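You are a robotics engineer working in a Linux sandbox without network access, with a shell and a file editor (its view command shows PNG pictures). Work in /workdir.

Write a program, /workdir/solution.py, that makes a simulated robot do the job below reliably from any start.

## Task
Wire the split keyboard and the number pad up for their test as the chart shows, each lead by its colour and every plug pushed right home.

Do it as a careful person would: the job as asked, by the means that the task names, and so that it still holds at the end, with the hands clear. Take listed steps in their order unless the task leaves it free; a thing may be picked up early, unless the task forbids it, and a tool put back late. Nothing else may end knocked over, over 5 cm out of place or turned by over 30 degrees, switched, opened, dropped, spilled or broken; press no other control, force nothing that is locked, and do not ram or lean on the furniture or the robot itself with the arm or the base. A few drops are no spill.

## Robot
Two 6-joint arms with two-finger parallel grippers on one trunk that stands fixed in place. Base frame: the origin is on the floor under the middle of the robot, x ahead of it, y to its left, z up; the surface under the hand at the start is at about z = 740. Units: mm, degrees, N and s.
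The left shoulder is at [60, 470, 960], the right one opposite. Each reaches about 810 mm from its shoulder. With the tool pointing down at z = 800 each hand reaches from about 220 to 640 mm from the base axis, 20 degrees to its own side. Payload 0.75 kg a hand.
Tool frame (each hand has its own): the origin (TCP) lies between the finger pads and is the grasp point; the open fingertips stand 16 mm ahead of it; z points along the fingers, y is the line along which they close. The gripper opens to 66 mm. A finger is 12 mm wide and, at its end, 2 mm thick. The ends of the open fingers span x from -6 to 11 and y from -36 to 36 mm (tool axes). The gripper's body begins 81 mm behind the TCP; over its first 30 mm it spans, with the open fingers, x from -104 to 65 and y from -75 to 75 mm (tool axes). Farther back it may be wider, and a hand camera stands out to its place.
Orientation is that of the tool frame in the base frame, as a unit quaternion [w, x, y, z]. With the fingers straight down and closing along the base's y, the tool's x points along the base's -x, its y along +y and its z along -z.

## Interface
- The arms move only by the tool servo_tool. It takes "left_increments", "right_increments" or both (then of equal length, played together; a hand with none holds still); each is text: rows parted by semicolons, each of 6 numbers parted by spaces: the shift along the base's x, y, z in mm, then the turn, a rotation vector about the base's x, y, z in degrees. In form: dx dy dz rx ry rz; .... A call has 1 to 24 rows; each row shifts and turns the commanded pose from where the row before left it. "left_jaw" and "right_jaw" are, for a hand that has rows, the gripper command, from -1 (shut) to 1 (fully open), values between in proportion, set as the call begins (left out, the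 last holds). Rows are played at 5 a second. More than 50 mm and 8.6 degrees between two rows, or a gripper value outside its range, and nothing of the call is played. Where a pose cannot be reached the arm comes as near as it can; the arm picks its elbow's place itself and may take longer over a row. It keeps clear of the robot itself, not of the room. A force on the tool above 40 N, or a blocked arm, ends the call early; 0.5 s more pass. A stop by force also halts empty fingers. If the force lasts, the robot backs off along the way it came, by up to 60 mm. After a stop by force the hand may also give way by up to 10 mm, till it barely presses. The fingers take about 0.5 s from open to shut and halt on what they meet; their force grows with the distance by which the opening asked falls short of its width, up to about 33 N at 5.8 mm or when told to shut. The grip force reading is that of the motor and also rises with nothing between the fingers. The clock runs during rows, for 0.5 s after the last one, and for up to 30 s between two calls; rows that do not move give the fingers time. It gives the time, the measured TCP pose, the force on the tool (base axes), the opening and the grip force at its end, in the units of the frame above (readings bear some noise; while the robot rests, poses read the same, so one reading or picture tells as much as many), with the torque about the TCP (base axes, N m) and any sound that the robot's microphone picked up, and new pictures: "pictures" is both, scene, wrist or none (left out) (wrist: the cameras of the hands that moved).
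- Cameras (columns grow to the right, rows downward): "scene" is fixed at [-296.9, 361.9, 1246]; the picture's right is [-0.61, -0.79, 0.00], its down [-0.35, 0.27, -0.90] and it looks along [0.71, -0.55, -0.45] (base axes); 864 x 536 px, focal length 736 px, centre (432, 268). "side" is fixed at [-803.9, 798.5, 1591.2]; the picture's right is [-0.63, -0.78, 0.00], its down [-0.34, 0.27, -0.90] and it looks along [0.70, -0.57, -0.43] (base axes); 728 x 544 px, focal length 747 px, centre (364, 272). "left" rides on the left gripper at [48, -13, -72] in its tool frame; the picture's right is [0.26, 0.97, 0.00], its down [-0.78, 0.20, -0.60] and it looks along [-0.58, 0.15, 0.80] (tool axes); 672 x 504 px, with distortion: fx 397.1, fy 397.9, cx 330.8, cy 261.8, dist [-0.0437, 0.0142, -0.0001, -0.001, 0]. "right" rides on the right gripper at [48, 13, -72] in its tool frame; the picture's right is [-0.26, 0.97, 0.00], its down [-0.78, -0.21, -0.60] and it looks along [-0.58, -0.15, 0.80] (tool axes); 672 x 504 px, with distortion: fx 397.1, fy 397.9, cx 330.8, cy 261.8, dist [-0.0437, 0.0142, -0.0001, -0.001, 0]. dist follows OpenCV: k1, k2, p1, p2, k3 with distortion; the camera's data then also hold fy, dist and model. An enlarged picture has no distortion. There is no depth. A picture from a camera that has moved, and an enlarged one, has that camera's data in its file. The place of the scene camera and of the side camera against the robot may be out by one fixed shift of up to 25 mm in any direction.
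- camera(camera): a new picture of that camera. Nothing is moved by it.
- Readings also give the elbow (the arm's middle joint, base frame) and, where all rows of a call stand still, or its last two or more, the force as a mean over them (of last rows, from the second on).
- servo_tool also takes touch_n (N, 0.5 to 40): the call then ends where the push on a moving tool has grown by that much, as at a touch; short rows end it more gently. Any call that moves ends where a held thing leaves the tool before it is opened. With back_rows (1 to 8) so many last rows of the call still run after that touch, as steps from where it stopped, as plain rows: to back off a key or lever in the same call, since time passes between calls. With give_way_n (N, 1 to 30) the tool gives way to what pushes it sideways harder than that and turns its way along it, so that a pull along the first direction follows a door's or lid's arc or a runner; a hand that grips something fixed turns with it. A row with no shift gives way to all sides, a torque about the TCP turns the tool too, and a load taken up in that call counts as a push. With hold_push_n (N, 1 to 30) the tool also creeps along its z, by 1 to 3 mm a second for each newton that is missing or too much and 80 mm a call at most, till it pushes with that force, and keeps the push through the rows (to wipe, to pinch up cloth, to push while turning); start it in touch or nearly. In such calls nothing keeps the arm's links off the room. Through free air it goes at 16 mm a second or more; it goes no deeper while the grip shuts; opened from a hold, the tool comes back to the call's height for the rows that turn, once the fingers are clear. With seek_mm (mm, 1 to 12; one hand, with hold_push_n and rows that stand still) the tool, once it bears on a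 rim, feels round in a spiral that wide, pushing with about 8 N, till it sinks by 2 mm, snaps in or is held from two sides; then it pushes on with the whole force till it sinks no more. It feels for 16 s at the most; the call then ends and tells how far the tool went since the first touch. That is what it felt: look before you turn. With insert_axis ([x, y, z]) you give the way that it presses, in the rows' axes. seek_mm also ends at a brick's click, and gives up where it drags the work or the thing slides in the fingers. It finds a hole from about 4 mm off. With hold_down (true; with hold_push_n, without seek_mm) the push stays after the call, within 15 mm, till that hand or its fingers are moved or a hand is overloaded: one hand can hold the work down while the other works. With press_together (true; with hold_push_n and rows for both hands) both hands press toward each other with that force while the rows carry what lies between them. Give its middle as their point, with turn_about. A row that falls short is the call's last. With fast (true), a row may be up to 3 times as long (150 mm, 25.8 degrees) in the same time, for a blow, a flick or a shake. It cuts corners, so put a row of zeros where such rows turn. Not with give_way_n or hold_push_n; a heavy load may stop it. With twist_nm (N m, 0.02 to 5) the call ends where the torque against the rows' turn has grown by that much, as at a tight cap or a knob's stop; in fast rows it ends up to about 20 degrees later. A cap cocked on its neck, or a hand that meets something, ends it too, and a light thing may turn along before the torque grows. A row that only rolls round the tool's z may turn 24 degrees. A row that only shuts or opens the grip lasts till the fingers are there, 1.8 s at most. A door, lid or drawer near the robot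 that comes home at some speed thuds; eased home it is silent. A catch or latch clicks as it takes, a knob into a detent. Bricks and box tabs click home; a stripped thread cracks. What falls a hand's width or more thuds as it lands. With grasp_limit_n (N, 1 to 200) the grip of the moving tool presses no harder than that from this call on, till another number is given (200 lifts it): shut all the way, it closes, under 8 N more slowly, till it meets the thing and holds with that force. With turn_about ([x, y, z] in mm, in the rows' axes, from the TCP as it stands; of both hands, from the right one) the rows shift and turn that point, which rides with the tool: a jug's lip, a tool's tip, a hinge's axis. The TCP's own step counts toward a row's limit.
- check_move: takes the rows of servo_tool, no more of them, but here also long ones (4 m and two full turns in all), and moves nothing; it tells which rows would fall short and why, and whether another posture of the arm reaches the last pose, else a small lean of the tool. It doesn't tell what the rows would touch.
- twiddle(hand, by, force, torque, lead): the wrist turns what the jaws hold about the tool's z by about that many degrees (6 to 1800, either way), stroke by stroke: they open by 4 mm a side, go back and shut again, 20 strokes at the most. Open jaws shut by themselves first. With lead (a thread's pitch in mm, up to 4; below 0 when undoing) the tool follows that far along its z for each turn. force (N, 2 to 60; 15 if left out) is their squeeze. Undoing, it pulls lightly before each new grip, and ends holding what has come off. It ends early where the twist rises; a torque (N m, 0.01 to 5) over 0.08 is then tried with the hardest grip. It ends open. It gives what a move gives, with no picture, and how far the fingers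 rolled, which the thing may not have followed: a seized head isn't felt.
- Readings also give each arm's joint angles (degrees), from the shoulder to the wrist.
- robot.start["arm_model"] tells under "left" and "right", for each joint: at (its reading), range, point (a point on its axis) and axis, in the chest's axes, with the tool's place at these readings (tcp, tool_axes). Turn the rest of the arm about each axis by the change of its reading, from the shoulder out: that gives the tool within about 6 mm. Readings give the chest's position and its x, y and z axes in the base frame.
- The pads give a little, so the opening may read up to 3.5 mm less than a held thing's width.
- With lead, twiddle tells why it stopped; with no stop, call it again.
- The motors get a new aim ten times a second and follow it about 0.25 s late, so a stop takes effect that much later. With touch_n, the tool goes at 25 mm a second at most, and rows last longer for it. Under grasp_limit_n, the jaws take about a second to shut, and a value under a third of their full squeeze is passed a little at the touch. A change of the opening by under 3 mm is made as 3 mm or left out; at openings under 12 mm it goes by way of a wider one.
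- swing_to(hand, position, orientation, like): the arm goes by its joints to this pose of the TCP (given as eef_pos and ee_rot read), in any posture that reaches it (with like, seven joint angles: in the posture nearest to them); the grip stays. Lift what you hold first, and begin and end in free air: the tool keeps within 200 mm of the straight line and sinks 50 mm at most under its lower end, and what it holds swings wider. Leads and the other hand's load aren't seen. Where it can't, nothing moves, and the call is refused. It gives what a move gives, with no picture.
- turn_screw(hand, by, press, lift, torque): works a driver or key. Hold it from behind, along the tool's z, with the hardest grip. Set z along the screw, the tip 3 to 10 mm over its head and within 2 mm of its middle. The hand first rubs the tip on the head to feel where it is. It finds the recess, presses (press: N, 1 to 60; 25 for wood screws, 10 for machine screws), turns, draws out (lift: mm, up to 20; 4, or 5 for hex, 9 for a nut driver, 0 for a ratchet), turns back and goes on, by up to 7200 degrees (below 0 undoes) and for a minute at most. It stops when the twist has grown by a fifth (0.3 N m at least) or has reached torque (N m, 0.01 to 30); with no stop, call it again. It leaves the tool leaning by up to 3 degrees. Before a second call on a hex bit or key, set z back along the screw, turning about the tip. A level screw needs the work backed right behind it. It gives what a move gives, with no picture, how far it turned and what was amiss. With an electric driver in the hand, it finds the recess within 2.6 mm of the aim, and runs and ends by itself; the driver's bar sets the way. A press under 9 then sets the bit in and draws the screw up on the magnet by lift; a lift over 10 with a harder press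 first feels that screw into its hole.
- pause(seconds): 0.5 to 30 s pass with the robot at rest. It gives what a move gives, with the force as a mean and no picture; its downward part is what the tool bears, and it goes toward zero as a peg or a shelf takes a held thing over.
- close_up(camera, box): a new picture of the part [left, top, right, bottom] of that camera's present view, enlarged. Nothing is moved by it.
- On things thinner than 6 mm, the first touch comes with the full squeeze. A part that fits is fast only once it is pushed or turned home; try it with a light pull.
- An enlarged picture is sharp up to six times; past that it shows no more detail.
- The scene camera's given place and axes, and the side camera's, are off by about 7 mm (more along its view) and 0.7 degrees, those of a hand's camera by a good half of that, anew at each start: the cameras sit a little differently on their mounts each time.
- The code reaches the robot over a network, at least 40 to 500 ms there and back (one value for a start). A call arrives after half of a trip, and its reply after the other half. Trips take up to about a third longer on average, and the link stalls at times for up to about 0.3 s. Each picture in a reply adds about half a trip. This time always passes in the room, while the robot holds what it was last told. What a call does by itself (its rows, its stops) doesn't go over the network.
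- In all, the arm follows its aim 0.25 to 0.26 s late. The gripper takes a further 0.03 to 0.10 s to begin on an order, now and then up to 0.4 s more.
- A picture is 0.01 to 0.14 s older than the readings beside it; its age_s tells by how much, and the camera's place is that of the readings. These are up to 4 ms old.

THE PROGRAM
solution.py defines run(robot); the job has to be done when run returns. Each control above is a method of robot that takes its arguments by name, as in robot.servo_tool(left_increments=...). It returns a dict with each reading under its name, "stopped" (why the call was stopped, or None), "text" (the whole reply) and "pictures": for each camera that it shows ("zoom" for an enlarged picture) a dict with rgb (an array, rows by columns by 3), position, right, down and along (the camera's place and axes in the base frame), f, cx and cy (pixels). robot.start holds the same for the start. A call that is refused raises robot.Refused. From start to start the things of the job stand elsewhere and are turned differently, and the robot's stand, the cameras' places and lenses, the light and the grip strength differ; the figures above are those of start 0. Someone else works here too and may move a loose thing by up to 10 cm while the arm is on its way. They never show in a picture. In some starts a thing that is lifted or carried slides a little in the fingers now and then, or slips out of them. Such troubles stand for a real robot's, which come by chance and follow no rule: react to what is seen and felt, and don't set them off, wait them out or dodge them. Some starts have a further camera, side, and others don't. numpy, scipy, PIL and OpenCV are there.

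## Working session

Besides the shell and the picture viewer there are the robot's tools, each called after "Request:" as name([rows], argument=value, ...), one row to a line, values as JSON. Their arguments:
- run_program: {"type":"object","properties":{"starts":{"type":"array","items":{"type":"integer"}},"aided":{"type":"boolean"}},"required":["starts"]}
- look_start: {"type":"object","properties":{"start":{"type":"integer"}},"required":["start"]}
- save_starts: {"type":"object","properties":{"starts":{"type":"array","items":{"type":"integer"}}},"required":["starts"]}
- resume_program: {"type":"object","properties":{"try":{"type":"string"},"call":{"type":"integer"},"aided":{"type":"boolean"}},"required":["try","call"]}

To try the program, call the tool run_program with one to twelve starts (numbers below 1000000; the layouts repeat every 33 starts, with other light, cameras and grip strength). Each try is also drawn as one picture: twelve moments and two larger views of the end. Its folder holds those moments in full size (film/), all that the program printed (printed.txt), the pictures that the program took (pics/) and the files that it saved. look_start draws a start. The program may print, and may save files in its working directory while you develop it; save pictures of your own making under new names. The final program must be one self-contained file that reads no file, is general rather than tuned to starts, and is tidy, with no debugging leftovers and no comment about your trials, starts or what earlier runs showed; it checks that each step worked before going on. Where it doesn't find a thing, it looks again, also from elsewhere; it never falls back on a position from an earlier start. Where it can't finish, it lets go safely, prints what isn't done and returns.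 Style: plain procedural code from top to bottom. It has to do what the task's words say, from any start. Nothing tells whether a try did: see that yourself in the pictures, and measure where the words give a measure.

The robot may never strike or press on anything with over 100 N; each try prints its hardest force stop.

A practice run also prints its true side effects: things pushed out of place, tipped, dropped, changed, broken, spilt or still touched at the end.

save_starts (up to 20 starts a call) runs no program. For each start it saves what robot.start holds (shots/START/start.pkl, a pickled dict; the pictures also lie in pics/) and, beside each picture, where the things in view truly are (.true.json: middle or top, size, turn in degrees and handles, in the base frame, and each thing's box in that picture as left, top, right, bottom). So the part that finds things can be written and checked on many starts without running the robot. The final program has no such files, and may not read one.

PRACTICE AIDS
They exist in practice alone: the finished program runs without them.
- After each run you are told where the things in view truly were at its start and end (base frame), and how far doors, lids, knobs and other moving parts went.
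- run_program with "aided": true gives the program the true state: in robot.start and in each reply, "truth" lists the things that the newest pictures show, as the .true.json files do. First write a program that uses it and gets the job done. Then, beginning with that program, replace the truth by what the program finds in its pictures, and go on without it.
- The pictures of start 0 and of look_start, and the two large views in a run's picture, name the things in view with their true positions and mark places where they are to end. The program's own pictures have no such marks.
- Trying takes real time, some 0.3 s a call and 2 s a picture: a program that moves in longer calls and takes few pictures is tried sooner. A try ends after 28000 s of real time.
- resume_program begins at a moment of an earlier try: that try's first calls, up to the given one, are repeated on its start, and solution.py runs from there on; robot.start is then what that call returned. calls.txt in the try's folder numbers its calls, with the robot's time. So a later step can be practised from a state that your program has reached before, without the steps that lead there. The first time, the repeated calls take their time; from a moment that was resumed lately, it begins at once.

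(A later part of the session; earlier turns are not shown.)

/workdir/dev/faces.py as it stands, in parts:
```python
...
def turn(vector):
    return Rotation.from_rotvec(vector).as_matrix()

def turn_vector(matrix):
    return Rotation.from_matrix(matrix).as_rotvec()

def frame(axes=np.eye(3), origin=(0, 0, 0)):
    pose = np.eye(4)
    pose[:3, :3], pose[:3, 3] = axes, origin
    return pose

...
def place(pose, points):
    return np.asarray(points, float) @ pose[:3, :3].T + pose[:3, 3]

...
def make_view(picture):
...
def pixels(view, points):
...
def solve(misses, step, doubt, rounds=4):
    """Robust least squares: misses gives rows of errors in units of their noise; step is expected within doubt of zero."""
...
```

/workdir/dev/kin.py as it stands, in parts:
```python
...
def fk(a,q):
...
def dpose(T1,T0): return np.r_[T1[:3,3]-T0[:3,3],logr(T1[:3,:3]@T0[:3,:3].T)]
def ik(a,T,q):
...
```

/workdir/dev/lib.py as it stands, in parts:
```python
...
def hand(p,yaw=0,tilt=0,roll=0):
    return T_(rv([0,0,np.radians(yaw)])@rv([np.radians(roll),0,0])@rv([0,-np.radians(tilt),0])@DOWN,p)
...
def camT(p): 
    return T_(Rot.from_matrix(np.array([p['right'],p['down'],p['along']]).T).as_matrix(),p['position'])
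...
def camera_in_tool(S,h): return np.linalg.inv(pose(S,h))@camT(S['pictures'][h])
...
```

```bash
cd /workdir; cat dev/plugs.py dev/fingers.py dev/kin.py dev/lib.py
```

```text
from faces import *

TABLE = 740.0
# A plug's frame: origin in the shoulder (where the pin leaves the body), x toward the tip, z up.
BODY, BOOT = 28.0, 10.0
PLUGS = {  # body: length, width, height; pin: length, width, height
    'small jack': ((28, 10.87, 10.87), (14, 3.4, 3.4)),
    'large jack': ((28, 14.83, 14.83), (30, 6.25, 6.25)),
    'power': ((28, 11.86, 11.86), (9.5, 5.5, 5.5)),
    'narrow usb': ((28, 15, 8.9), (6.5, 8.3, 2.6)),
    'wide usb': ((28, 16, 9.9), (9, 12, 4.6)),
}

def plug_parts(kind):
    """Corner points of the convex parts of a plug: body, boot and pin."""
    (length, width, height), (reach, broad, thick) = PLUGS[kind]
    angles = np.radians(np.arange(0, 360, 15) + 7.5)
    circle = np.stack([np.cos(angles), np.sin(angles)], 1)

    def ring(x, width, height, radius):
        across = np.sign(circle) * [width / 2 - radius, height / 2 - radius] + radius * circle
        return np.c_[np.full(len(angles), x), across]

    flat = 'usb' in kind
    bevel = 1.4 if flat else 1.1
    body = [ring(x, width - 2 * less, height - 2 * less, (bevel if flat else width / 2) - less)
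            for depth, less in ((0, bevel), (0.3 * bevel, 0.3 * bevel), (bevel, 0)) for x in (-depth, depth - BODY)]
    boot = [ring(x, 2 * r, 2 * r, r) for x, r in ((-BODY, 3.8), (-BODY - BOOT, 2.8))]
    pin = [ring(x, broad - 2 * less, thick - 2 * less, 0.1 if flat else broad / 2 - less)
           for x, less in ((0, 0), (reach - 2, 0), (reach, 0.7 if flat else 0.25 * broad))]
    return [np.vstack(part) for part in (body, boot, pin)]

def tint(rgb, colour):
    """How much of a lead's colour each pixel has, growing in proportion with the light."""
    mix = {'red': (1, -1, 0), 'yellow': (0, 1, -1), 'blue': (-1, 0, 1),
           'white': (1 / 3, 1 / 3, 1 / 3), 'black': (-1 / 3, -1 / 3, -1 / 3)}[colour]
    return rgb.astype(np.float32) @ np.float32(mix)

def outline(view, pose, parts, spacing):
    """Points on the visible outline of a plug, their outward directions in the picture and their parts."""
    shown = [pixels(view, place(pose, part)) for part in parts]
    hulls = [cv2.convexHull(s.astype(np.float32), returnPoints=False)[:, 0] for s in shown]
    rims = [s[h].astype(np.float32) for s, h in zip(shown, hulls)]
    eye = place(inverse(pose), view['pose'][:3, 3])
    behind = eye[0] < parts[0][:, 0].min()
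    ahead = eye[0] > 0
    rows = []
    for index, (part, hull, rim) in enumerate(zip(parts, hulls, rims)):
        ring = np.vstack([rim, rim[:1]])
        run = np.r_[0, np.cumsum(norm(np.diff(ring, axis=0), axis=1))]
        for at in np.arange(spacing / 2, run[-1], spacing):
            k = np.searchsorted(run, at) - 1
            share = (at - run[k]) / (run[k + 1] - run[k])
            along = (ring[k + 1] - ring[k]) / (run[k + 1] - run[k])
            out = np.array([along[1], -along[0]])
            spot = ring[k] + share * (ring[k + 1] - ring[k])
            probe = tuple(map(float, spot + 2 * out))
            covers = [0] if index else [1] + ([2] if ahead else [])
            if any(cv2.pointPolygonTest(rims[other], probe, False) >= 0 for other in covers):
                continue
            point = part[hull[k]] * (1 - share) + part[hull[(k + 1) % len(hull)]] * share
            if index == 1 and point[0] < part[:, 0].min() + 0.5:
                continue
            rows.append(np.r_[point, out, index])
    rows = np.array(rows)
    return rows[:, :3], rows[:, 3:5], rows[:, 5]

def find_edges(view, colour, spots, outs, is_pin, reach):
    """For each outline point, how far out the nearest clear edge lies (pixels), and how clear it is (0 to 1)."""
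    steps = np.arange(-int(reach) - 2, int(reach) + 3)
    sides = np.stack([-outs[:, 1], outs[:, 0]], 1)
    grid = spots[:, None] + steps[None, :, None] * outs[:, None]
    rgb = np.mean([cv2.remap(view['soft'], (grid + k * sides[:, None]).astype(np.float32), None, cv2.INTER_LINEAR,
                             borderMode=cv2.BORDER_REPLICATE) for k in (-3, -1.5, 0, 1.5, 3)], 0)
    level = rgb.mean(2)
    own = tint(rgb, colour)
    light = level.mean(1, keepdims=True) + 15
    fall = (own[:, :-2] - own[:, 2:]) / light
    fall[is_pin] = (abs(level[:, :-2] - level[:, 2:]) / light)[is_pin]
    crest = (fall[:, 1:-1] >= fall[:, :-2]) & (fall[:, 1:-1] > fall[:, 2:])
    clear = np.clip(fall[:, 1:-1], 0, None) * crest
    best = np.argmax(np.sqrt(clear) * np.exp(-0.5 * (steps[2:-2] / reach) ** 2), 1)
    rows = np.arange(len(spots))
    before, at, after = (fall[rows, best + k] for k in range(3))
    offset = steps[2:-2][best] + np.clip(0.5 * (before - after) / (before - 2 * at + after - 1e-9), -1, 1)
    clear = clear[rows, best]
    inside = ((spots > 3) & (spots < np.array(view['grey'].shape[::-1]) - 4)).all(1)
    return offset, inside * clear ** 2 / (clear ** 2 + 0.06 ** 2)

def fit_plug(view, kind, colour, guess, doubt, reaches, start=None, parts=None, debug=None):
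    """The pose of a plug from its outline, and the share of that outline that the picture bears out."""
    parts = parts or plug_parts(kind)
    middle = frame(origin=(-PLUGS[kind][0][0] / 2, 0, 0))
    pose = guess if start is None else start
    for reach in reaches:
        scale = view['focal'][0] / norm(pose[:3, 3] - view['pose'][:3, 3])
        points, outs, part = outline(view, pose, parts, 1.2 * scale)
        spots = pixels(view, place(pose, points))
        offset, clear = find_edges(view, colour, spots, outs, part == 2, max(2, reach * scale))
        target = spots + outs * offset[:, None]
        weight = clear / (scale * max(0.1, reach / 4)) * np.where(part == 2, 0.6 if 'usb' in kind else 0.3, 1)

        def posed(step):
            return guess @ middle @ nudge(step) @ inverse(middle)

        def misses(step):
            return ((pixels(view, place(posed(step), points)) - target) * outs).sum(1, keepdims=True) * weight[:, None]

        step = solve(misses, gap(guess @ middle, pose @ middle), doubt, 2)
        pose = posed(step)
    off = ((pixels(view, place(pose, points)) - target) * outs).sum(1) / scale
    borne = clear * np.exp(-0.5 * (off / 0.25) ** 2)
    if debug is not None: debug.update(points=points, outs=outs, part=part, target=target, off=off, clear=clear, borne=borne, weight=weight)
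    return pose, borne.mean()

def table_map(view, low, high, level):
    """The picture as it falls on a level plane, a millimetre to the pixel: rows along x, columns along y."""
    x, y = np.meshgrid(np.arange(low[0], high[0]), np.arange(low[1], high[1]), indexing='ij')
    return sample(view['rgb'], pixels(view, np.stack([x, y, 0 * x + level], -1)))

def colour_share(rgb, colour):
    """From 0 to 1: whether a pixel of a table map has a lead's colour."""
    rgb = rgb.astype(np.float32)
    light = rgb.mean(2)
    if colour in ('white', 'black'):
        plain = np.clip((0.45 - np.ptp(rgb, axis=2) / (light + 10)) / 0.1, 0, 1) * (light > 0)
        usual = np.percentile(light[plain > 0.5], 60) if plain.max() > 0.5 else 100
        table = cv2.medianBlur(np.clip(light, 0.7 * usual, min(255, 1.3 * usual)).astype(np.uint8), 51) + 1.0
        share = plain * np.clip((light / table - 1.1) / 0.25 if colour == 'white' else (0.75 - light / table) / 0.2, 0, 1)
        return cv2.morphologyEx(share, cv2.MORPH_CLOSE, np.ones((5, 5) if colour == 'black' else (3, 3)))
    least = {'red': 0.5, 'yellow': 0.3, 'blue': 0.3}[colour]
    return np.clip((tint(rgb, colour) / (light + 8) - least) / 0.2, 0, 1)

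def spot_plugs(view, kind, colour, low, high):
    """Where plugs of a colour seem to lie in a part of the table: (score, pose), the best first."""
    length, width, height = PLUGS[kind][0]
    share = colour_share(table_map(view, low, high, TABLE + height / 2), colour).astype(np.float32)
    end, side = length / 2, width / 2
    zones = [(1, -end + 3, 0, 2 - side, side - 2), (1, 0, end - 3, 2 - side, side - 2), (1, -end - 14, -end - 4, -1, 1),
             (0, -end, end, side + 4, side + 7), (0, -end, end, -side - 7, -side - 4),
             (0, -end - 14, -end - 5, 5, 8), (0, -end - 14, -end - 5, -8, -5),
             (0, end + 5, end + 12, 5, 8), (0, end + 5, end + 12, -8, -5), (0, end + 36, end + 50, -3, 3)]
    seeds = np.argwhere(cv2.blur(share, (7, 7))[::2, ::2] > 0.7) * 2
    if not len(seeds):
        return []
    yaws = np.radians(np.arange(0, 360, 10))
    scores = np.zeros((len(seeds), len(yaws)))
    grids = np.array([np.stack(np.meshgrid(np.linspace(*z[1:3], 5), np.linspace(*z[3:5], 3)), -1).reshape(-1, 2) for z in zones])
    wanted = np.array([z[0] for z in zones])
    for k, yaw in enumerate(yaws):
        spots = seeds[:, None] + grids.reshape(-1, 2) @ turn([0, 0, yaw])[:2, :2].T
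        wrong = abs(sample(share, spots[..., ::-1]).reshape(len(seeds), len(zones), -1).mean(2) - wanted)
        scores[:, k] = 1 - (wrong * [0.7, 0.7, 0.5, 0.4, 0.4, 0.5, 0.5, 0.5, 0.5, 0.3]).sum(1)
    found = []
    for index in np.argsort(-scores.max(1)):
        if scores[index].max() > 0.5 and all(norm(seeds[index] - seeds[other]) > 16 for other in found):
            found.append(index)
    return [(scores[k].max(), frame(turn([0, 0, yaws[scores[k].argmax()]]), np.r_[seeds[k] + low, TABLE + height / 2]) @ frame(origin=(end, 0, 0)))
            for k in found]
from plugs import *
def tip_edges(width):
    """The three outline edges near each fingertip, in the tool frame."""
    corners = np.array([[(-9, 1.9, -4), (-2.1, 0, 15.7)], [(-2.1, 0, 15.7), (7.6, 0.15, 16)], [(7.6, 2.1, 16), (11.9, 10.2, -4)]])
    corners[..., 1] += width / 2
    return np.vstack([corners, corners[:, ::-1] * [1, -1, 1]])

def fit_mount(view, tool, width):
    edges = tip_edges(width)
    points = (edges[:, :1] + np.diff(edges, axis=1) * np.linspace(0.1, 0.9, 12)[:, None]).reshape(-1, 3)
    along = np.diff(pixels(view, place(tool, edges)), axis=1)[:, 0]
    outs = np.repeat(along[:, ::-1] * [1, -1] / norm(along, axis=1)[:, None], 12, 0)
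    local = place(inverse(view['pose']) @ tool, points)
    shifts = np.mgrid[-11:11.1:0.8, -11:11.1:0.8, -18:18.1:2].reshape(3, -1).T
    spots = pixels(view, place(view['pose'], local + shifts[:, None]))
    light = np.log(view['soft'].mean(2) + 8)
    contrast = np.clip(sample(light, spots + 3 * outs) - sample(light, spots - 3 * outs), -0.2, 0.2).mean(1)
    step = np.r_[shifts[contrast.argmax()], 0, 0, 0]
    seen = lambda step: pixels(view, place(view['pose'] @ nudge(step), local))
    for reach in (6, 4, 3):
        offset, clear = find_edges(view, 'black', seen(step), outs, np.zeros(len(outs), bool), reach)
        target = seen(step) + outs * offset[:, None]
        misses = lambda step: ((seen(step) - target) * outs).sum(1, keepdims=True) * clear[:, None] * 4 / reach
        step = solve(misses, step, np.r_[4, 4, 6, np.radians([0.3] * 3)], 2)
    return inverse(tool) @ view['pose'] @ inverse(nudge(step)), np.mean(clear * (abs(misses(step)[:, 0]) < 1))
import numpy as np
from scipy.spatial.transform import Rotation as Rot
J6=[0,1,3,4,5,6]
def rv(v): return Rot.from_rotvec(v).as_matrix()
def logr(R): return Rot.from_matrix(R).as_rotvec()
def T_(R,p):
    T=np.eye(4); T[:3,:3]=R; T[:3,3]=p; return T
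def pose(r,h):
    q=r[h+'_ee_rot']
    return T_(Rot.from_quat([q[1],q[2],q[3],q[0]]).as_matrix(),r[h+'_eef_pos'])
def arm(start,h):
    m=start['arm_model'][h]
    ax=np.array(m['axis'])[J6]; ax/=np.linalg.norm(ax,axis=1)[:,None]
    c=np.array(start['chest position'])
    return dict(at=np.radians(m['at'])[J6],axis=ax,point=np.array(m['point'])[J6]+c,T=T_(Rot.from_matrix(np.array(m['tool_axes']).T).as_matrix(),np.array(m['tcp'])+c),range=np.radians(m['range'])[J6])
def fk(a,q):
    T=np.eye(4); ax=[];pt=[]
    for i in range(6):
        ax.append(T[:3,:3]@a['axis'][i]); pt.append(T[:3,:3]@a['point'][i]+T[:3,3])
        R=rv(a['axis'][i]*(q[i]-a['at'][i]))
        T=T@T_(R,a['point'][i]-R@a['point'][i])
    T=T@a['T']
    ax=np.array(ax);pt=np.array(pt)
    return T,np.vstack([np.cross(ax,T[:3,3]-pt).T,ax.T])
def dpose(T1,T0): return np.r_[T1[:3,3]-T0[:3,3],logr(T1[:3,:3]@T0[:3,:3].T)]
def ik(a,T,q):
    q=np.array(q,float)
    W=np.array([1,1,1,200,200,200.])
    for _ in range(60):
        T0,J=fk(a,q); e=dpose(T,T0)*W; J=J*W[:,None]
        d=np.linalg.solve(J.T@J+np.eye(6)*(1+np.linalg.norm(e)*10),J.T@e)
        q=np.clip(q+d,a['range'][:,0],a['range'][:,1])
        if np.linalg.norm(e)<1e-3: break
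    return q,np.linalg.norm(e)
def joints(r,h): return np.radians(r[h+'_joint angles'])[J6]
import numpy as np, time, pickle, cv2
from kin import *
np.set_printoptions(precision=2,suppress=True,linewidth=200)
DOWN=np.diag([-1.,1,-1])
def hand(p,yaw=0,tilt=0,roll=0):
    return T_(rv([0,0,np.radians(yaw)])@rv([np.radians(roll),0,0])@rv([0,-np.radians(tilt),0])@DOWN,p)
class B:
    def __init__(s,robot,start0=None):
        s.robot=robot; s.r=robot.start; s.log=[('start',robot.start)]
        S=start0 or robot.start
        s.arm={h:arm(S,h) for h in ('left','right')}
        s.cmd={h:pose(robot.start,h) for h in ('left','right')}
        s.truth={}
        s.note(robot.start)
    def note(s,r):
        for t in r.get('truth') or []:
            s.truth[(t['name'],)+tuple(t['centre'])]=t
    def play(s,h,Ts,still=0,jaw=None,tag='',**kw):
        rows=[];T0=s.cmd[h]
        for T in Ts:
            d=dpose(T,T0); d[3:]=np.degrees(d[3:]); rows.append(' '.join('%.4f'%v for v in d)); T0=T
        rows+=['0 0 0 0 0 0']*still
        a={h+'_increments':';'.join(rows)}
        if jaw is not None: a[h+'_jaw']=jaw
        t=time.time()
        r=s.robot.servo_tool(**a,**kw); s.cmd[h]=T0; s.r=r; s.note(r)
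        r['cmd']=T0; r['hand']=h
        e=dpose(pose(r,h),T0); e[3:]=np.degrees(e[3:])
        extra=[l for l in r['text'].split('\n') if not l.startswith(('time','left_','right_','chest','left joints','right joints'))]
        print(tag,h,T0[:3,3],'err',e,'F',r.get(h+'_mean force',r[h+'_force']),'w',r[h+'_width'],r['stopped'] or '','t',r['time'],'real %.1f'%(time.time()-t),*extra,flush=True)
        s.log.append((tag,r))
        return r
    def go(s,h,T,step=40,still=0,**kw):
        T0=s.cmd[h]; d=dpose(T,T0)
        n=int(max(1,np.ceil(np.linalg.norm(d[:3])/step),np.ceil(np.degrees(np.linalg.norm(d[3:]))/8)))
        Ts=[T_(rv(d[3:]*k/n)@T0[:3,:3],T0[:3,3]+d[:3]*k/n) for k in range(1,n+1)]
        while len(Ts)+still>24:
            s.play(h,Ts[:20]); Ts=Ts[20:]
        return s.play(h,Ts,still=still,**kw)
    def look(s,h,tag=''):
        r=s.robot.camera(camera=h); s.note(r); r['hand']=h; s.log.append((tag,r)); return r['pictures'][h]
    def zoom(s,h,c,z,tag=''):
        w,hh=672/z,504/z
        x=min(max(c[0]-w/2,0),672-w); y=min(max(c[1]-hh/2,0),504-hh)
        r=s.robot.close_up(camera=h,box=[int(x),int(y),int(x+w),int(y+hh)]); s.note(r); r['hand']=h; s.log.append((tag,r)); return r['pictures']['zoom']
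    def save(s): pickle.dump(s.log,open('log.pkl','wb'))
def camT(p): 
    return T_(Rot.from_matrix(np.array([p['right'],p['down'],p['along']]).T).as_matrix(),p['position'])
def Kof(p): return np.array([[p['f'],0,p['cx']],[0,p.get('fy',p['f']),p['cy']],[0,0,1.]])
def proj(p,X,C=None):
    C=camT(p) if C is None else C
    Xc=(np.atleast_2d(X)-C[:3,3])@C[:3,:3]
    return cv2.projectPoints(Xc.astype(float),np.zeros(3),np.zeros(3),Kof(p),np.array(p.get('dist',np.zeros(5)),float))[0][:,0]
def camera_in_tool(S,h): return np.linalg.inv(pose(S,h))@camT(S['pictures'][h])
import builtins,sys
def quiet():
    f=open('out.txt','w',buffering=1); sys.stdout=f
```

View /workdir/start0/pics/000_scene.png

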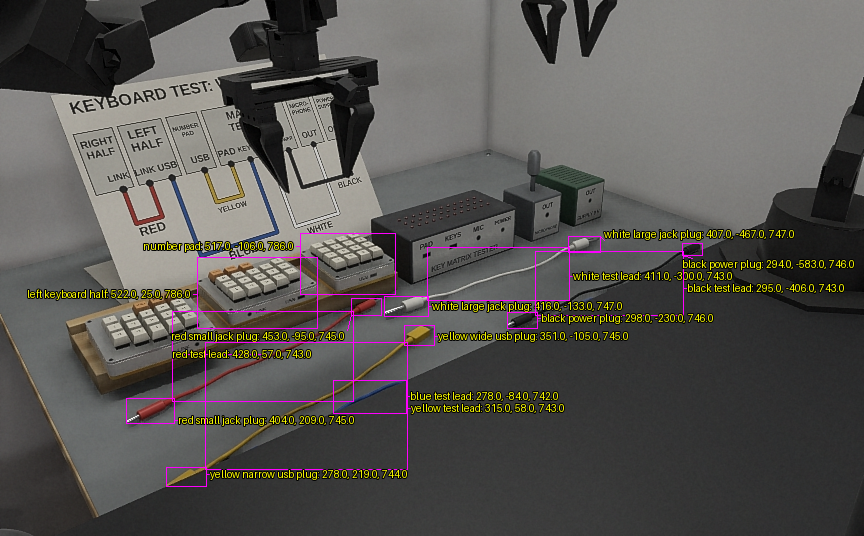

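```bash
cd /workdir; cat solution.py; cat dev/t5.py dev/t7.py dev/show.py montage.py; python3 -c "
import json
t=json.load(open('shots/0/pics/000_scene.true.json')) if False else None
import glob
f=sorted(glob.glob('shots/0/**/*true.json',recursive=True)); print(f)
for x in json.load(open(f[2]))['things']: print(x)
"
```

```text
import sys; sys.path.insert(0,'/workdir/dev')
from lib import *
def run(robot):
    quiet(); b=B(robot)
    try: main(b)
    finally: b.save()
def main(b):
    kb=[t for t in b.truth.values() if t['name']=='left keyboard half'][0]['centre']
    x=kb[0]-52; y=kb[1]
    h='right'; a=b.arm[h]
    T=hand([x-45,y-315,795],0,20)
    b.go(h,hand([x-80,y-315,900],0,20),jaw=-1); b.go(h,T,still=2,tag='base')
    def show(tag,r): print('   ',tag,np.array(r[h+'_eef_pos']),r[h+'_joint angles'],r.get(h+'_mean force'),r[h+'_ft_torque'])
    for d in ([0,0,-1],[0,1,0],[1,0,0]):
        T=b.cmd[h].copy(); T[:3,3]+=np.array(d)*8; show('lead',b.play(h,[T],still=2))
        for k in range(12):
            T=T.copy(); T[:3,3]+=np.array(d)*0.3; show('step%s'%d,b.play(h,[T],still=2))
    for k in range(14):
        T=T.copy(); T[0,3]+=4; r=b.play(h,[T],still=2,tag='push'); show('push',r)
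        if r['stopped'] or np.linalg.norm(r[h+'_mean force'])>30: break
    b.go(h,hand([x-80,y-315,795],0,20),step=10); b.go(h,hand([x-100,y-315,950],0,20))
import sys,json,glob; sys.path.insert(0,'/workdir/dev')
from lib import *
def things(s):
    out={}
    for f in glob.glob(f'/workdir/shots/{s}/pics/*.true.json'):
        for t in json.load(open(f))['things']: out[(t['name'],)+tuple(t['centre'])]=t
    return list(out.values())
def ok(a,T,q0):
    q,e=ik(a,T,q0); 
    return e<0.1 and abs(q[4])>np.radians(12) and q[1]<np.radians(68)
if __name__=='__main__':
  for s in range(33):
    S=pickle.load(open(f'/workdir/shots/{s}/start.pkl','rb')); th=things(s)
    kb=[t for t in th if t['name']=='left keyboard half']
    if not kb: print(s,'none'); continue
    x,y=kb[0]['centre'][:2]; x-=52
    line=f'{s} face {x:.0f} y {y:.0f} '
    for n,dy in (('rL',108),('lL',35),('lU',-35),('pU',-141),('PAD',-240),('OUT',-585)):
        line+=' | '+n
        for h in ('left','right'):
            a=arm(S,h); good=[t for t in range(0,41,5) if ok(a,hand([x-10,y+dy,788],0,t),a['at'])]
            if good: line+=f' {h[0]}{good[0]}-{good[-1]}'
    print(line)
import sys; sys.path.insert(0,'/workdir/dev')
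from plugs import *
from show import pics, montage
import time,pickle
np.set_printoptions(precision=2,suppress=True,linewidth=200)
def draw(v,pose,d):
    im=np.clip(v['rgb'][:,:,::-1]*1.4,0,255).astype(np.uint8).copy()
    for s,t,b in zip(pixels(v,place(pose,d['points'])),d['target'],d['borne']):
        cv2.circle(im,tuple(np.int32(s*16)),20,(0,255,0) if b>0.5 else (255,0,255),-1,cv2.LINE_AA,4)
    return im[::-1,::-1]
def crop(v,pose,im,kind):
    c=pixels(v,place(pose,(-12,0,0))); c=np.array(im.shape[1::-1])-1-c
    return cv2.getRectSubPix(np.ascontiguousarray(im),(440,440),tuple(map(float,c)))
if __name__=='__main__':
  out=[];ims=[];lab=[]
  for run in ('006_start1','006_start19','006_start26'):
    for i,tag,c,p in pics(run):
        if c!='zoom' or 'plug' not in tag: continue
        col=tag.split()[0]; kind=' '.join(tag.split()[1:-1]); v=make_view(p)
        ray=v['pose'][:3,:3]@np.r_[(np.array([336,253])-v['centre'])/v['focal'],1]; X=v['pose'][:3,3]+ray*(745-v['pose'][2,3])/ray[2]
        f=spot_plugs(v,kind,col,np.int32(X[:2]-80),np.int32(X[:2]+80))
        if not f: continue
        d={}; t0=time.time()
        pose,q=fit_plug(v,kind,col,f[0][1],np.r_[10,10,10,np.radians([4,4,10])],(3,2,1.5,1,.6,.4),debug=d)
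        if q<0.3: continue
        out.append((run,i,kind,col,pose,f[0][1])); ims.append(crop(v,pose,draw(v,pose,d),kind)); lab.append(f'{run[9:]} {i} q{q:.2f} {time.time()-t0:.2f}s z{pose[2,3]:.0f}')
  pickle.dump(out,open('/workdir/tmp/t7.pkl','wb'))
  o=np.argsort([x[2] for x in out],kind='stable')
  cv2.imwrite('/workdir/tmp/m.png',montage([ims[k] for k in o],6,(300,300),[lab[k] for k in o]))
import sys,pickle; sys.path.insert(0,'/workdir'); 
from montage import montage
import cv2
def pics(run):
    out=[]
    for i,(tag,r) in enumerate(pickle.load(open(f'/workdir/runs/{run}/log.pkl','rb'))):
        for c,p in (r.get('pictures') or {}).items(): out.append((i,tag,c,p))
    return out
if __name__=='__main__':
    P=pics(sys.argv[1]); cols=int(sys.argv[2]); w=int(sys.argv[3]); sel=eval('lambda i,tag,c:'+sys.argv[4])
    P=[x for x in P if sel(*x[:3])]
    cv2.imwrite('/workdir/tmp/m.png',montage([(p['rgb'][::-1,::-1,::-1] if c not in('scene','side') and 'scene' not in t else p['rgb'][:,:,::-1]) for i,t,c,p in P],cols,(w,w*3//4),[f'{i} {t} {c}' for i,t,c,p in P]))
import sys, cv2, numpy as np
def montage(ims, cols, size=None, labels=None):
    out=[]
    if size is None: size=(ims[0].shape[1],ims[0].shape[0])
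    for i,im in enumerate(ims):
        s=min(size[0]/im.shape[1],size[1]/im.shape[0])
        r=cv2.resize(im,(int(im.shape[1]*s),int(im.shape[0]*s)),interpolation=cv2.INTER_AREA if s<1 else cv2.INTER_CUBIC)
        c=np.zeros((size[1],size[0],3),np.uint8); c[:r.shape[0],:r.shape[1]]=r
        if labels: cv2.putText(c,str(labels[i]),(4,16),0,0.5,(0,255,255),1)
        out.append(c)
    while len(out)%cols: out.append(np.zeros_like(out[0]))
    return np.vstack([np.hstack(out[i:i+cols]) for i in range(0,len(out),cols)])
if __name__=='__main__':
    o,cols,w,h=sys.argv[1],int(sys.argv[2]),int(sys.argv[3]),int(sys.argv[4])
    fs=sys.argv[5:]
    cv2.imwrite(o,montage([cv2.imread(f) for f in fs],cols,(w,h),[f[-28:] for f in fs]))
['shots/0/pics/000_left.true.json', 'shots/0/pics/000_right.true.json', 'shots/0/pics/000_scene.true.json', 'shots/0/pics/000_side.true.json']
{'name': 'red test lead', 'centre': [428.0, 57.0, 743.0], 'corners': [[449.0, -72.0, 745.0], [408.0, 185.0, 745.0], [408.0, 185.0, 745.0], [449.0, -72.0, 745.0]], 'top_z': 746.0, 'box': [172, 311, 353, 401]}
{'name': 'red small jack plug', 'centre': [404.0, 209.0, 745.0], 'size': [11.0, 11.0, 52.0], 'yaw': 9.0, 'tilt': 90, 'foot_top_z': [739.0, 752.0], 'box': [126, 398, 174, 423]}
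{'name': 'red small jack plug', 'centre': [453.0, -95.0, 745.0], 'size': [11.0, 11.0, 52.0], 'yaw': -171.0, 'tilt': 90, 'foot_top_z': [739.0, 752.0], 'box': [351, 298, 381, 315]}
{'name': 'blue test lead', 'centre': [278.0, -84.0, 742.0], 'corners': [[272.0, -304.0, 745.0], [273.0, 135.0, 744.0], [273.0, 135.0, 744.0], [272.0, -304.0, 745.0]], 'top_z': 745.0, 'box': [333, 380, 406, 413]}
{'name': 'blue narrow usb plug', 'centre': [271.0, 155.0, 744.0], 'size': [15.0, 9.0, 44.0], 'yaw': 7.0, 'tilt': 90, 'foot_top_z': [740.0, 749.0]}
{'name': 'yellow test lead', 'centre': [315.0, 58.0, 743.0], 'corners': [[347.0, -84.0, 745.0], [283.0, 199.0, 744.0], [283.0, 199.0, 744.0], [347.0, -84.0, 745.0]], 'top_z': 745.0, 'box': [205, 342, 407, 469]}
{'name': 'yellow narrow usb plug', 'centre': [278.0, 219.0, 744.0], 'size': [15.0, 9.0, 44.0], 'yaw': 15.0, 'tilt': 90, 'foot_top_z': [740.0, 749.0], 'box': [166, 467, 206, 486]}
{'name': 'yellow wide usb plug', 'centre': [351.0, -105.0, 745.0], 'size': [16.0, 10.0, 47.0], 'yaw': -167.0, 'tilt': 90, 'foot_top_z': [740.0, 750.0], 'box': [404, 325, 434, 345]}
{'name': 'white test lead', 'centre': [411.0, -300.0, 743.0], 'corners': [[415.0, -165.0, 747.0], [415.0, -165.0, 747.0], [408.0, -435.0, 747.0], [408.0, -435.0, 747.0]], 'top_z': 748.0, 'box': [427, 247, 569, 300]}
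{'name': 'white large jack plug', 'centre': [416.0, -133.0, 747.0], 'size': [15.0, 15.0, 68.0], 'yaw': -2.0, 'tilt': 90, 'foot_top_z': [739.0, 756.0], 'box': [384, 296, 428, 316]}
{'name': 'white large jack plug', 'centre': [407.0, -467.0, 747.0], 'size': [15.0, 15.0, 68.0], 'yaw': 178.0, 'tilt': 90, 'foot_top_z': [739.0, 756.0], 'box': [568, 236, 600, 252]}
{'name': 'black test lead', 'centre': [295.0, -406.0, 743.0], 'corners': [[298.0, -251.0, 746.0], [298.0, -251.0, 746.0], [294.0, -561.0, 746.0], [294.0, -561.0, 746.0]], 'top_z': 746.0, 'box': [535, 251, 683, 315]}
{'name': 'black power plug', 'centre': [298.0, -230.0, 746.0], 'size': [12.0, 12.0, 48.0], 'yaw': -1.0, 'tilt': 90, 'foot_top_z': [739.0, 753.0], 'box': [507, 312, 537, 328]}
{'name': 'black power plug', 'centre': [294.0, -583.0, 746.0], 'size': [12.0, 12.0, 48.0], 'yaw': 179.0, 'tilt': 90, 'foot_top_z': [739.0, 753.0], 'box': [682, 243, 702, 255]}
{'name': 'left keyboard half', 'centre': [522.0, 25.0, 786.0], 'size': [120.0, 104.0, 38.0], 'yaw': 90.0, 'tilt': 0, 'foot_top_z': [767.0, 805.0], 'box': [197, 257, 317, 328]}
{'name': 'number pad', 'centre': [517.0, -106.0, 786.0], 'size': [92.0, 104.0, 38.0], 'yaw': 88.0, 'tilt': 0, 'foot_top_z': [767.0, 805.0], 'box': [300, 233, 395, 294]}
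```

```bash
cd /workdir; df -h . | tail -1; du -sh runs/008_start0 runs/007_start0 runs/007_start0/*; ls runs/007_start0/pics | head -8; head -5 runs/007_start0/calls.txt; python3 - <<'E'
import pickle
L=pickle.load(open('/workdir/runs/007_start0/log.pkl','rb'))
for t,r in L[3:6]:
    print(t,[k for k in r if k!='truth']); 
print(L[3][1]['text'][:1200])
E
```

```text
/dev/vda        252G  2.6G   79G   4% /
11M	runs/008_start0
39M	runs/007_start0
000_left.json
000_left.png
000_right.json
000_right.png
000_scene.json
000_scene.png
000_side.json
000_side.png
1 1.6 s servo_tool
2 3.3 s servo_tool
3 4.5 s servo_tool
4 5.8 s servo_tool
5 7.0 s servo_tool
sweep ['stopped', 'text', 'time', 'left_eef_pos', 'left_ee_rot', 'left_force', 'left_mean force', 'left_ft_torque', 'left_width', 'left_grasp_force', 'left_joint angles', 'left_elbow', 'right_eef_pos', 'right_ee_rot', 'right_force', 'right_mean force', 'right_ft_torque', 'right_width', 'right_grasp_force', 'right_joint angles', 'right_elbow', "right joints allow a turn about the tool's z of", 'chest position', 'chest axes', 'pictures', 'cmd', 'hand']
sweep ['stopped', 'text', 'time', 'left_eef_pos', 'left_ee_rot', 'left_force', 'left_mean force', 'left_ft_torque', 'left_width', 'left_grasp_force', 'left_joint angles', 'left_elbow', 'right_eef_pos', 'right_ee_rot', 'right_force', 'right_mean force', 'right_ft_torque', 'right_width', 'right_grasp_force', 'right_joint angles', 'right_elbow', "right joints allow a turn about the tool's z of", 'chest position', 'chest axes', 'pictures', 'cmd', 'hand']
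sweep ['stopped', 'text', 'time', 'left_eef_pos', 'left_ee_rot', 'left_force', 'left_mean force', 'left_ft_torque', 'left_width', 'left_grasp_force', 'left_joint angles', 'left_elbow', 'right_eef_pos', 'right_ee_rot', 'right_force', 'right_mean force', 'right_ft_torque', 'right_width', 'right_grasp_force', 'right_joint angles', 'right_elbow', "right joints allow a turn about the tool's z of", 'chest position', 'chest axes', 'pictures', 'cmd', 'hand']
time: 4.5
left_eef_pos: [351.7, 19.2, 983.8]
left_ee_rot: [-0.007, 0.003, 1.0, 0.01]
left_force: [1.1, -1.7, 1.3]
left_mean force: [0.91, -2.0, 0.24]
left_ft_torque: [-0.03, -0.02, 0.0]
left_width: 65.9
left_grasp_force: 0.1
left_joint angles: [57.1, 41.9, 0.0, 40.5, 0.0, 99.1, 56.7]
left_elbow: [193.0, 265.1, 1143.1]
right_eef_pos: [423.8, -302.4, 792.4]
right_ee_rot: [0.177, 0.007, 0.984, 0.015]
right_force: [-4.5, -2.3, 3.0]
right_mean force: [-4.76, -3.21, 2.83]
right_ft_torque: [-0.15, 0.08, 0.1]
right_width: 65.9
right_grasp_force: 0.0
right_joint angles: [28.9, 20.0, 0.0, 123.7, -25.8, 19.4, 52.7]
right_elbow: [199.1, -393.0, 1220.8]
right joints allow a turn about the tool's z of: [120.0, -230.0]
chest position: [-0.1, -0.0, 959.8]
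chest axes: [[1.0, 0.0, 0.0], [0.0, 1.0, 0.0], [0.0, 0.0, 1.0]]
```

```bash
cd /workdir; cat > dev/motion.py <<'E'
from fingers import *  # DEV

# ---------------------------------------------------------------- moving the arms

DOWN = np.diag([-1.0, 1.0, -1.0])
JOINTS = [0, 1, 3, 4, 5, 6]  # which of the seven angles that are read belong to joints that move
SLACK = np.radians([0.5, 1.3, 1.0, 0.7, 0.6, 0.55])  # how far a joint's aim can swing before friction lets it follow
STIFFNESS = np.array([80, 250, 225, 55, 110, 35]) * 1000.0  # N mm a radian
OPEN = 66.0


def hand_pose(position, yaw=0.0, tilt=0.0, lean=0.0):
    """Fingers down, tilted forward, leant to the side and then turned about the vertical (degrees)."""
    yaw, tilt, lean = np.radians([yaw, tilt, lean])
    return frame(turn([0, 0, yaw]) @ turn([lean, 0, 0]) @ turn([0, -tilt, 0]) @ DOWN, position)


def heading(pose):
    """The turn of a hand or a plug about the vertical, in degrees."""
    return np.degrees(np.arctan2(-pose[0, 1], pose[1, 1]))


def read_pose(reply, side):
    return frame(Rotation.from_quat(np.roll(reply[side + '_ee_rot'], -1)).as_matrix(), reply[side + '_eef_pos'])


def make_arm(robot, side):
    model, chest = robot.start['arm_model'][side], np.array(robot.start['chest position'])
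    axes = np.array(model['axis'])[JOINTS]
    pose = read_pose(robot.start, side)
    arm = {'robot': robot, 'side': side, 'axes': axes / norm(axes, axis=1)[:, None],
           'pivots': np.array(model['point'])[JOINTS] + chest, 'rest': np.radians(model['at'])[JOINTS],
           'limits': np.radians(model['range'])[JOINTS].T,
           'tool': frame(Rotation.from_matrix(np.array(model['tool_axes']).T).as_matrix(), model['tcp'] + chest),
           'aim': pose, 'sag': np.zeros(6), 'lag': np.zeros(6),
           'mount': inverse(pose) @ make_view(robot.start['pictures'][side])['pose']}
    note(arm, robot.start)
    return arm


def note(arm, reply):
    """Takes over the readings of a reply."""
    side = arm['side']
    arm['pose'], arm['width'] = read_pose(reply, side), reply[side + '_width']
    arm['force'] = np.array(reply.get(side + '_mean force', reply[side + '_force']))
    arm['joints'] = joints_for(arm, arm['pose'], np.radians(reply[side + '_joint angles'])[JOINTS])[0]


def pose_for(arm, joints):
    """The tool's pose at these joint angles, and how it moves with each of them."""
    pose, axes, pivots = np.eye(4), [], []
    for axis, pivot, swing in zip(arm['axes'], arm['pivots'], turn(arm['axes'] * (joints - arm['rest'])[:, None])):
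        axes.append(pose[:3, :3] @ axis)
        pivots.append(place(pose, pivot))
        pose = pose @ frame(swing, pivot - swing @ pivot)
    pose = pose @ arm['tool']
    return pose, np.vstack([np.cross(axes, pose[:3, 3] - pivots).T, np.transpose(axes)])


def difference(start, end):
    """The shift and the turn from one pose to another, in the base's axes."""
    return np.r_[end[:3, 3] - start[:3, 3], turn_vector(end[:3, :3] @ start[:3, :3].T)]


def joints_for(arm, pose, joints):
    """The joint angles for a pose that lie nearest to the given ones, and whether they reach it."""
    scale = np.array([1, 1, 1, 200, 200, 200.0])
    for _ in range(50):
        now, slope = pose_for(arm, joints)
        miss, slope = difference(now, pose) * scale, slope * scale[:, None]
        if norm(miss) < 0.002:
            break
        damping = np.eye(6) * (1 + 10 * norm(miss))
        joints = np.clip(joints + np.linalg.solve(slope.T @ slope + damping, slope.T @ miss), *arm['limits'])
    return joints, norm(miss) < 0.1


def can_reach(arm, pose):
    """Whether the arm reaches a pose in its usual posture, with room left in every joint."""
    out = pose[:3, 3] - arm['pivots'][0]
    swing = np.arctan2(out[1], out[0]) * arm['axes'][0, 2]
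    joints = pose_seed = np.r_[0, arm['rest'][1:5], 0]
    base = pose_for(arm, pose_seed)[0][:3, 3] - arm['pivots'][0]
    swing = (swing - np.arctan2(base[1], base[0]) * arm['axes'][0, 2] + np.pi) % (2 * np.pi) - np.pi
    joints, reached = joints_for(arm, pose, np.r_[swing, arm['rest'][1:5], swing + np.radians(heading(pose))])
    room = np.minimum(joints - arm['limits'][0], arm['limits'][1] - joints)
    return reached and room.min() > np.radians(4) and joints[4] > np.radians(8)


def route(start, end, stride):
    """Evenly spaced poses up to end; the hand turns about the vertical by way of straight ahead."""
    yaws = np.radians([heading(start), heading(end)])
    first, last = (turn([0, 0, -yaw]) @ pose[:3, :3] for yaw, pose in zip(yaws, (start, end)))
    rest, shift = turn_vector(last @ first.T), end[:3, 3] - start[:3, 3]
    count = int(max(norm(shift) / stride, np.degrees(abs(yaws[1] - yaws[0]) + norm(rest)) / 8)) + 1
    return [frame(turn([0, 0, np.interp(share, (0, 1), yaws)]) @ turn(share * rest) @ first, start[:3, 3] + share * shift)
            for share in np.arange(1, count + 1) / count]


def play(arm, poses, opening=None, **options):
    """Plays the poses as rows. Gives the reply of the last call."""
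    side = arm['side']
    if opening is not None:
        options[side + '_jaw'] = float(np.clip(2 * opening / OPEN - 1, -1, 1))
    for first in range(0, len(poses), 24):
        part = [arm['aim']] + poses[first:first + 24]
        rows = [difference(a, b) * [1, 1, 1, *np.degrees([1, 1, 1])] for a, b in zip(part, part[1:])]
        options[side + '_increments'] = '; '.join(' '.join('%.4f' % value for value in row) for row in rows)
        reply = arm['robot'].servo_tool(**options)
        note(arm, reply)
        halted = reply['stopped'] or 'out of reach' in reply['text']
        arm['aim'] = arm['pose'] if halted else part[-1]
        trace_move(arm, reply, options, len(rows))  # DEV
        if halted:
            reply['stopped'] = halted
            break
    return reply


def aim_for(arm, target, joints, coming, push=(0, 0, 0)):
    """What to command so that the soft joints come to rest at target, on their way from the angles coming."""
    wanted = joints_for(arm, target, joints)[0]
    change = wanted - coming
    lag = np.where(abs(change) > np.radians(0.04), arm['sag'] + np.sign(change) * SLACK / 2, arm['lag'])
    load = pose_for(arm, wanted)[1][:3].T @ push
    return pose_for(arm, wanted + lag + load / STIFFNESS)[0], change


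def go(arm, *targets, opening=None, stride=45, **options):
    """Moves through the targets and learns from how the joints lag at the last. Tells whether nothing stopped the arm."""
    poses, joints, coming, start = [], arm['joints'], arm['joints'], arm['pose']
    for target in targets:
        for pose in route(start, target, 100):
            coming, joints = joints, joints_for(arm, pose, joints)[0]
        aim, change = aim_for(arm, target, joints, coming)
        poses += route(poses[-1] if poses else arm['aim'], aim, stride)
        start = target
    before = arm['joints']
    if play(arm, poses + poses[-1:], opening, **options)['stopped']:
        return False
    arm['lag'] = joints_for(arm, arm['aim'], arm['joints'])[0] - arm['joints']
    followed = (abs(arm['joints'] - before) > np.radians(0.15)) & (abs(change) > np.radians(0.1))
    arm['sag'] = np.where(followed, arm['lag'] - np.sign(change) * SLACK / 2,
                          np.clip(arm['sag'], arm['lag'] - SLACK / 2, arm['lag'] + SLACK / 2))
    return True


def settle(arm, target, within, tries=3, point=(0, 0, 0), **options):
    """Goes to the target and corrects till a point of the tool lies within so many millimetres along each axis."""
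    for _ in range(tries):
        if not go(arm, target, **options):
            return False
        if (abs(place(arm['pose'], point) - place(target, point)) < within).all():
            break
    return True


def look(arm, point=None, zoom=1.0):
    """A picture of the hand's camera; with a point, enlarged around that."""
    side = arm['side']
    if point is None:
        arm['view'] = view = make_view(arm['robot'].camera(camera=side)['pictures'][side])
    else:
        size = np.array(arm['view']['grey'].shape[::-1])
        spot = pixels({**arm['view'], 'pose': arm['pose'] @ arm['mount']}, point)
        corner = np.clip(spot - size / zoom / 2, 0, size - size / zoom)
        box = [int(value) for value in np.r_[corner, corner + size / zoom]]
        view = make_view(arm['robot'].close_up(camera=side, box=box)['pictures']['zoom'])
    view['pose'] = arm['pose'] @ arm['mount']
    trace_view(arm, view)  # DEV
    return view
E
python3 - <<'E'
import pickle,sys,numpy as np
sys.path.insert(0,'/workdir/dev')
from lib import *
S=pickle.load(open('/workdir/shots/0/start.pkl','rb'))
for h in('left','right'):
    a=arm(S,h); print(h,np.degrees(a['at']),'\n',a['axis'],'\n',a['point'],np.degrees(a['range']).T)
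    print(dpose(fk(a,a['at'])[0],pose(S,h)))
    for yaw in (0,60,-60):
        T=hand([350,100 if h=='left' else -100,800],yaw,0); print(yaw,np.degrees(ik(a,T,a['at'])[0]))
L=pickle.load(open('/workdir/runs/006_start1/log.pkl','rb'))
for t,r in L:
    p=(r.get('pictures') or {})
    if 'zoom' in p:
        z=p['zoom']; h=r['hand']; print(np.linalg.inv(pose(r,h))@camT(z), camera_in_tool(L[0][1],h), z['f'],z['cx'],z['cy']); break
E
```

```text
left [57.09 41.92 40.43  0.01 99.1  56.7 ] 
 [[ 0.    0.   -1.  ]
 [ 0.84  0.54  0.  ]
 [ 0.84  0.54  0.  ]
 [-0.54  0.83 -0.13]
 [ 0.84  0.54 -0.  ]
 [ 0.01 -0.02  1.  ]] 
 [[  59.9  470.   911.7]
 [  59.9  470.   959.8]
 [ 192.9  264.5 1143.2]
 [ 300.5   98.1 1169.8]
 [ 354.4   14.9 1183.1]
 [ 352.9   17.1 1078.4]] [[-175. -104.    2. -175. -105. -175.]
 [ 175.   70.  178.  175.  126.  175.]]
[ 0.   0.  -0.4  0.  -0.  -0. ]
0 [51.89 35.53 88.91  0.04 55.59 51.82]
60 [ 51.89  35.52  88.92   0.04  55.54 111.82]
-60 [51.89 35.53 88.91 -0.01 55.61 -8.15]
right [20.71 -5.14 95.63  0.05 90.5  20.88] 
 [[ 0.    0.    1.  ]
 [-0.35  0.94  0.  ]
 [-0.35  0.94  0.  ]
 [ 0.94  0.35 -0.01]
 [-0.35  0.94  0.  ]
 [-0.02 -0.01 -1.  ]] 
 [[  59.9 -470.   911.8]
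 [  59.9 -470.   959.8]
 [  90.2 -458.5 1263.9]
 [ 277.3 -387.8 1262.2]
 [ 370.8 -352.4 1261.3]
 [ 369.1 -353.  1156.6]] [[-175. -104.    2. -175. -105. -175.]
 [ 175.   70.  178.  175.  126.  175.]]
[ 0.1  0.1 -0.1  0.  -0.   0. ]
0 [51.89 35.53 88.89  0.04 55.6  51.82]
60 [51.9  35.53 88.88 -0.01 55.63 -8.14]
-60 [ 51.89  35.51  88.92   0.05  55.55 111.82]Traceback (most recent call last):
  File "<stdin>", line 14, in <module>
  File "/workdir/dev/kin.py", line 9, in pose
    q=r[h+'_ee_rot']
      ~^^^^^^^^^^^^^
KeyError: 'left_ee_rot'
```

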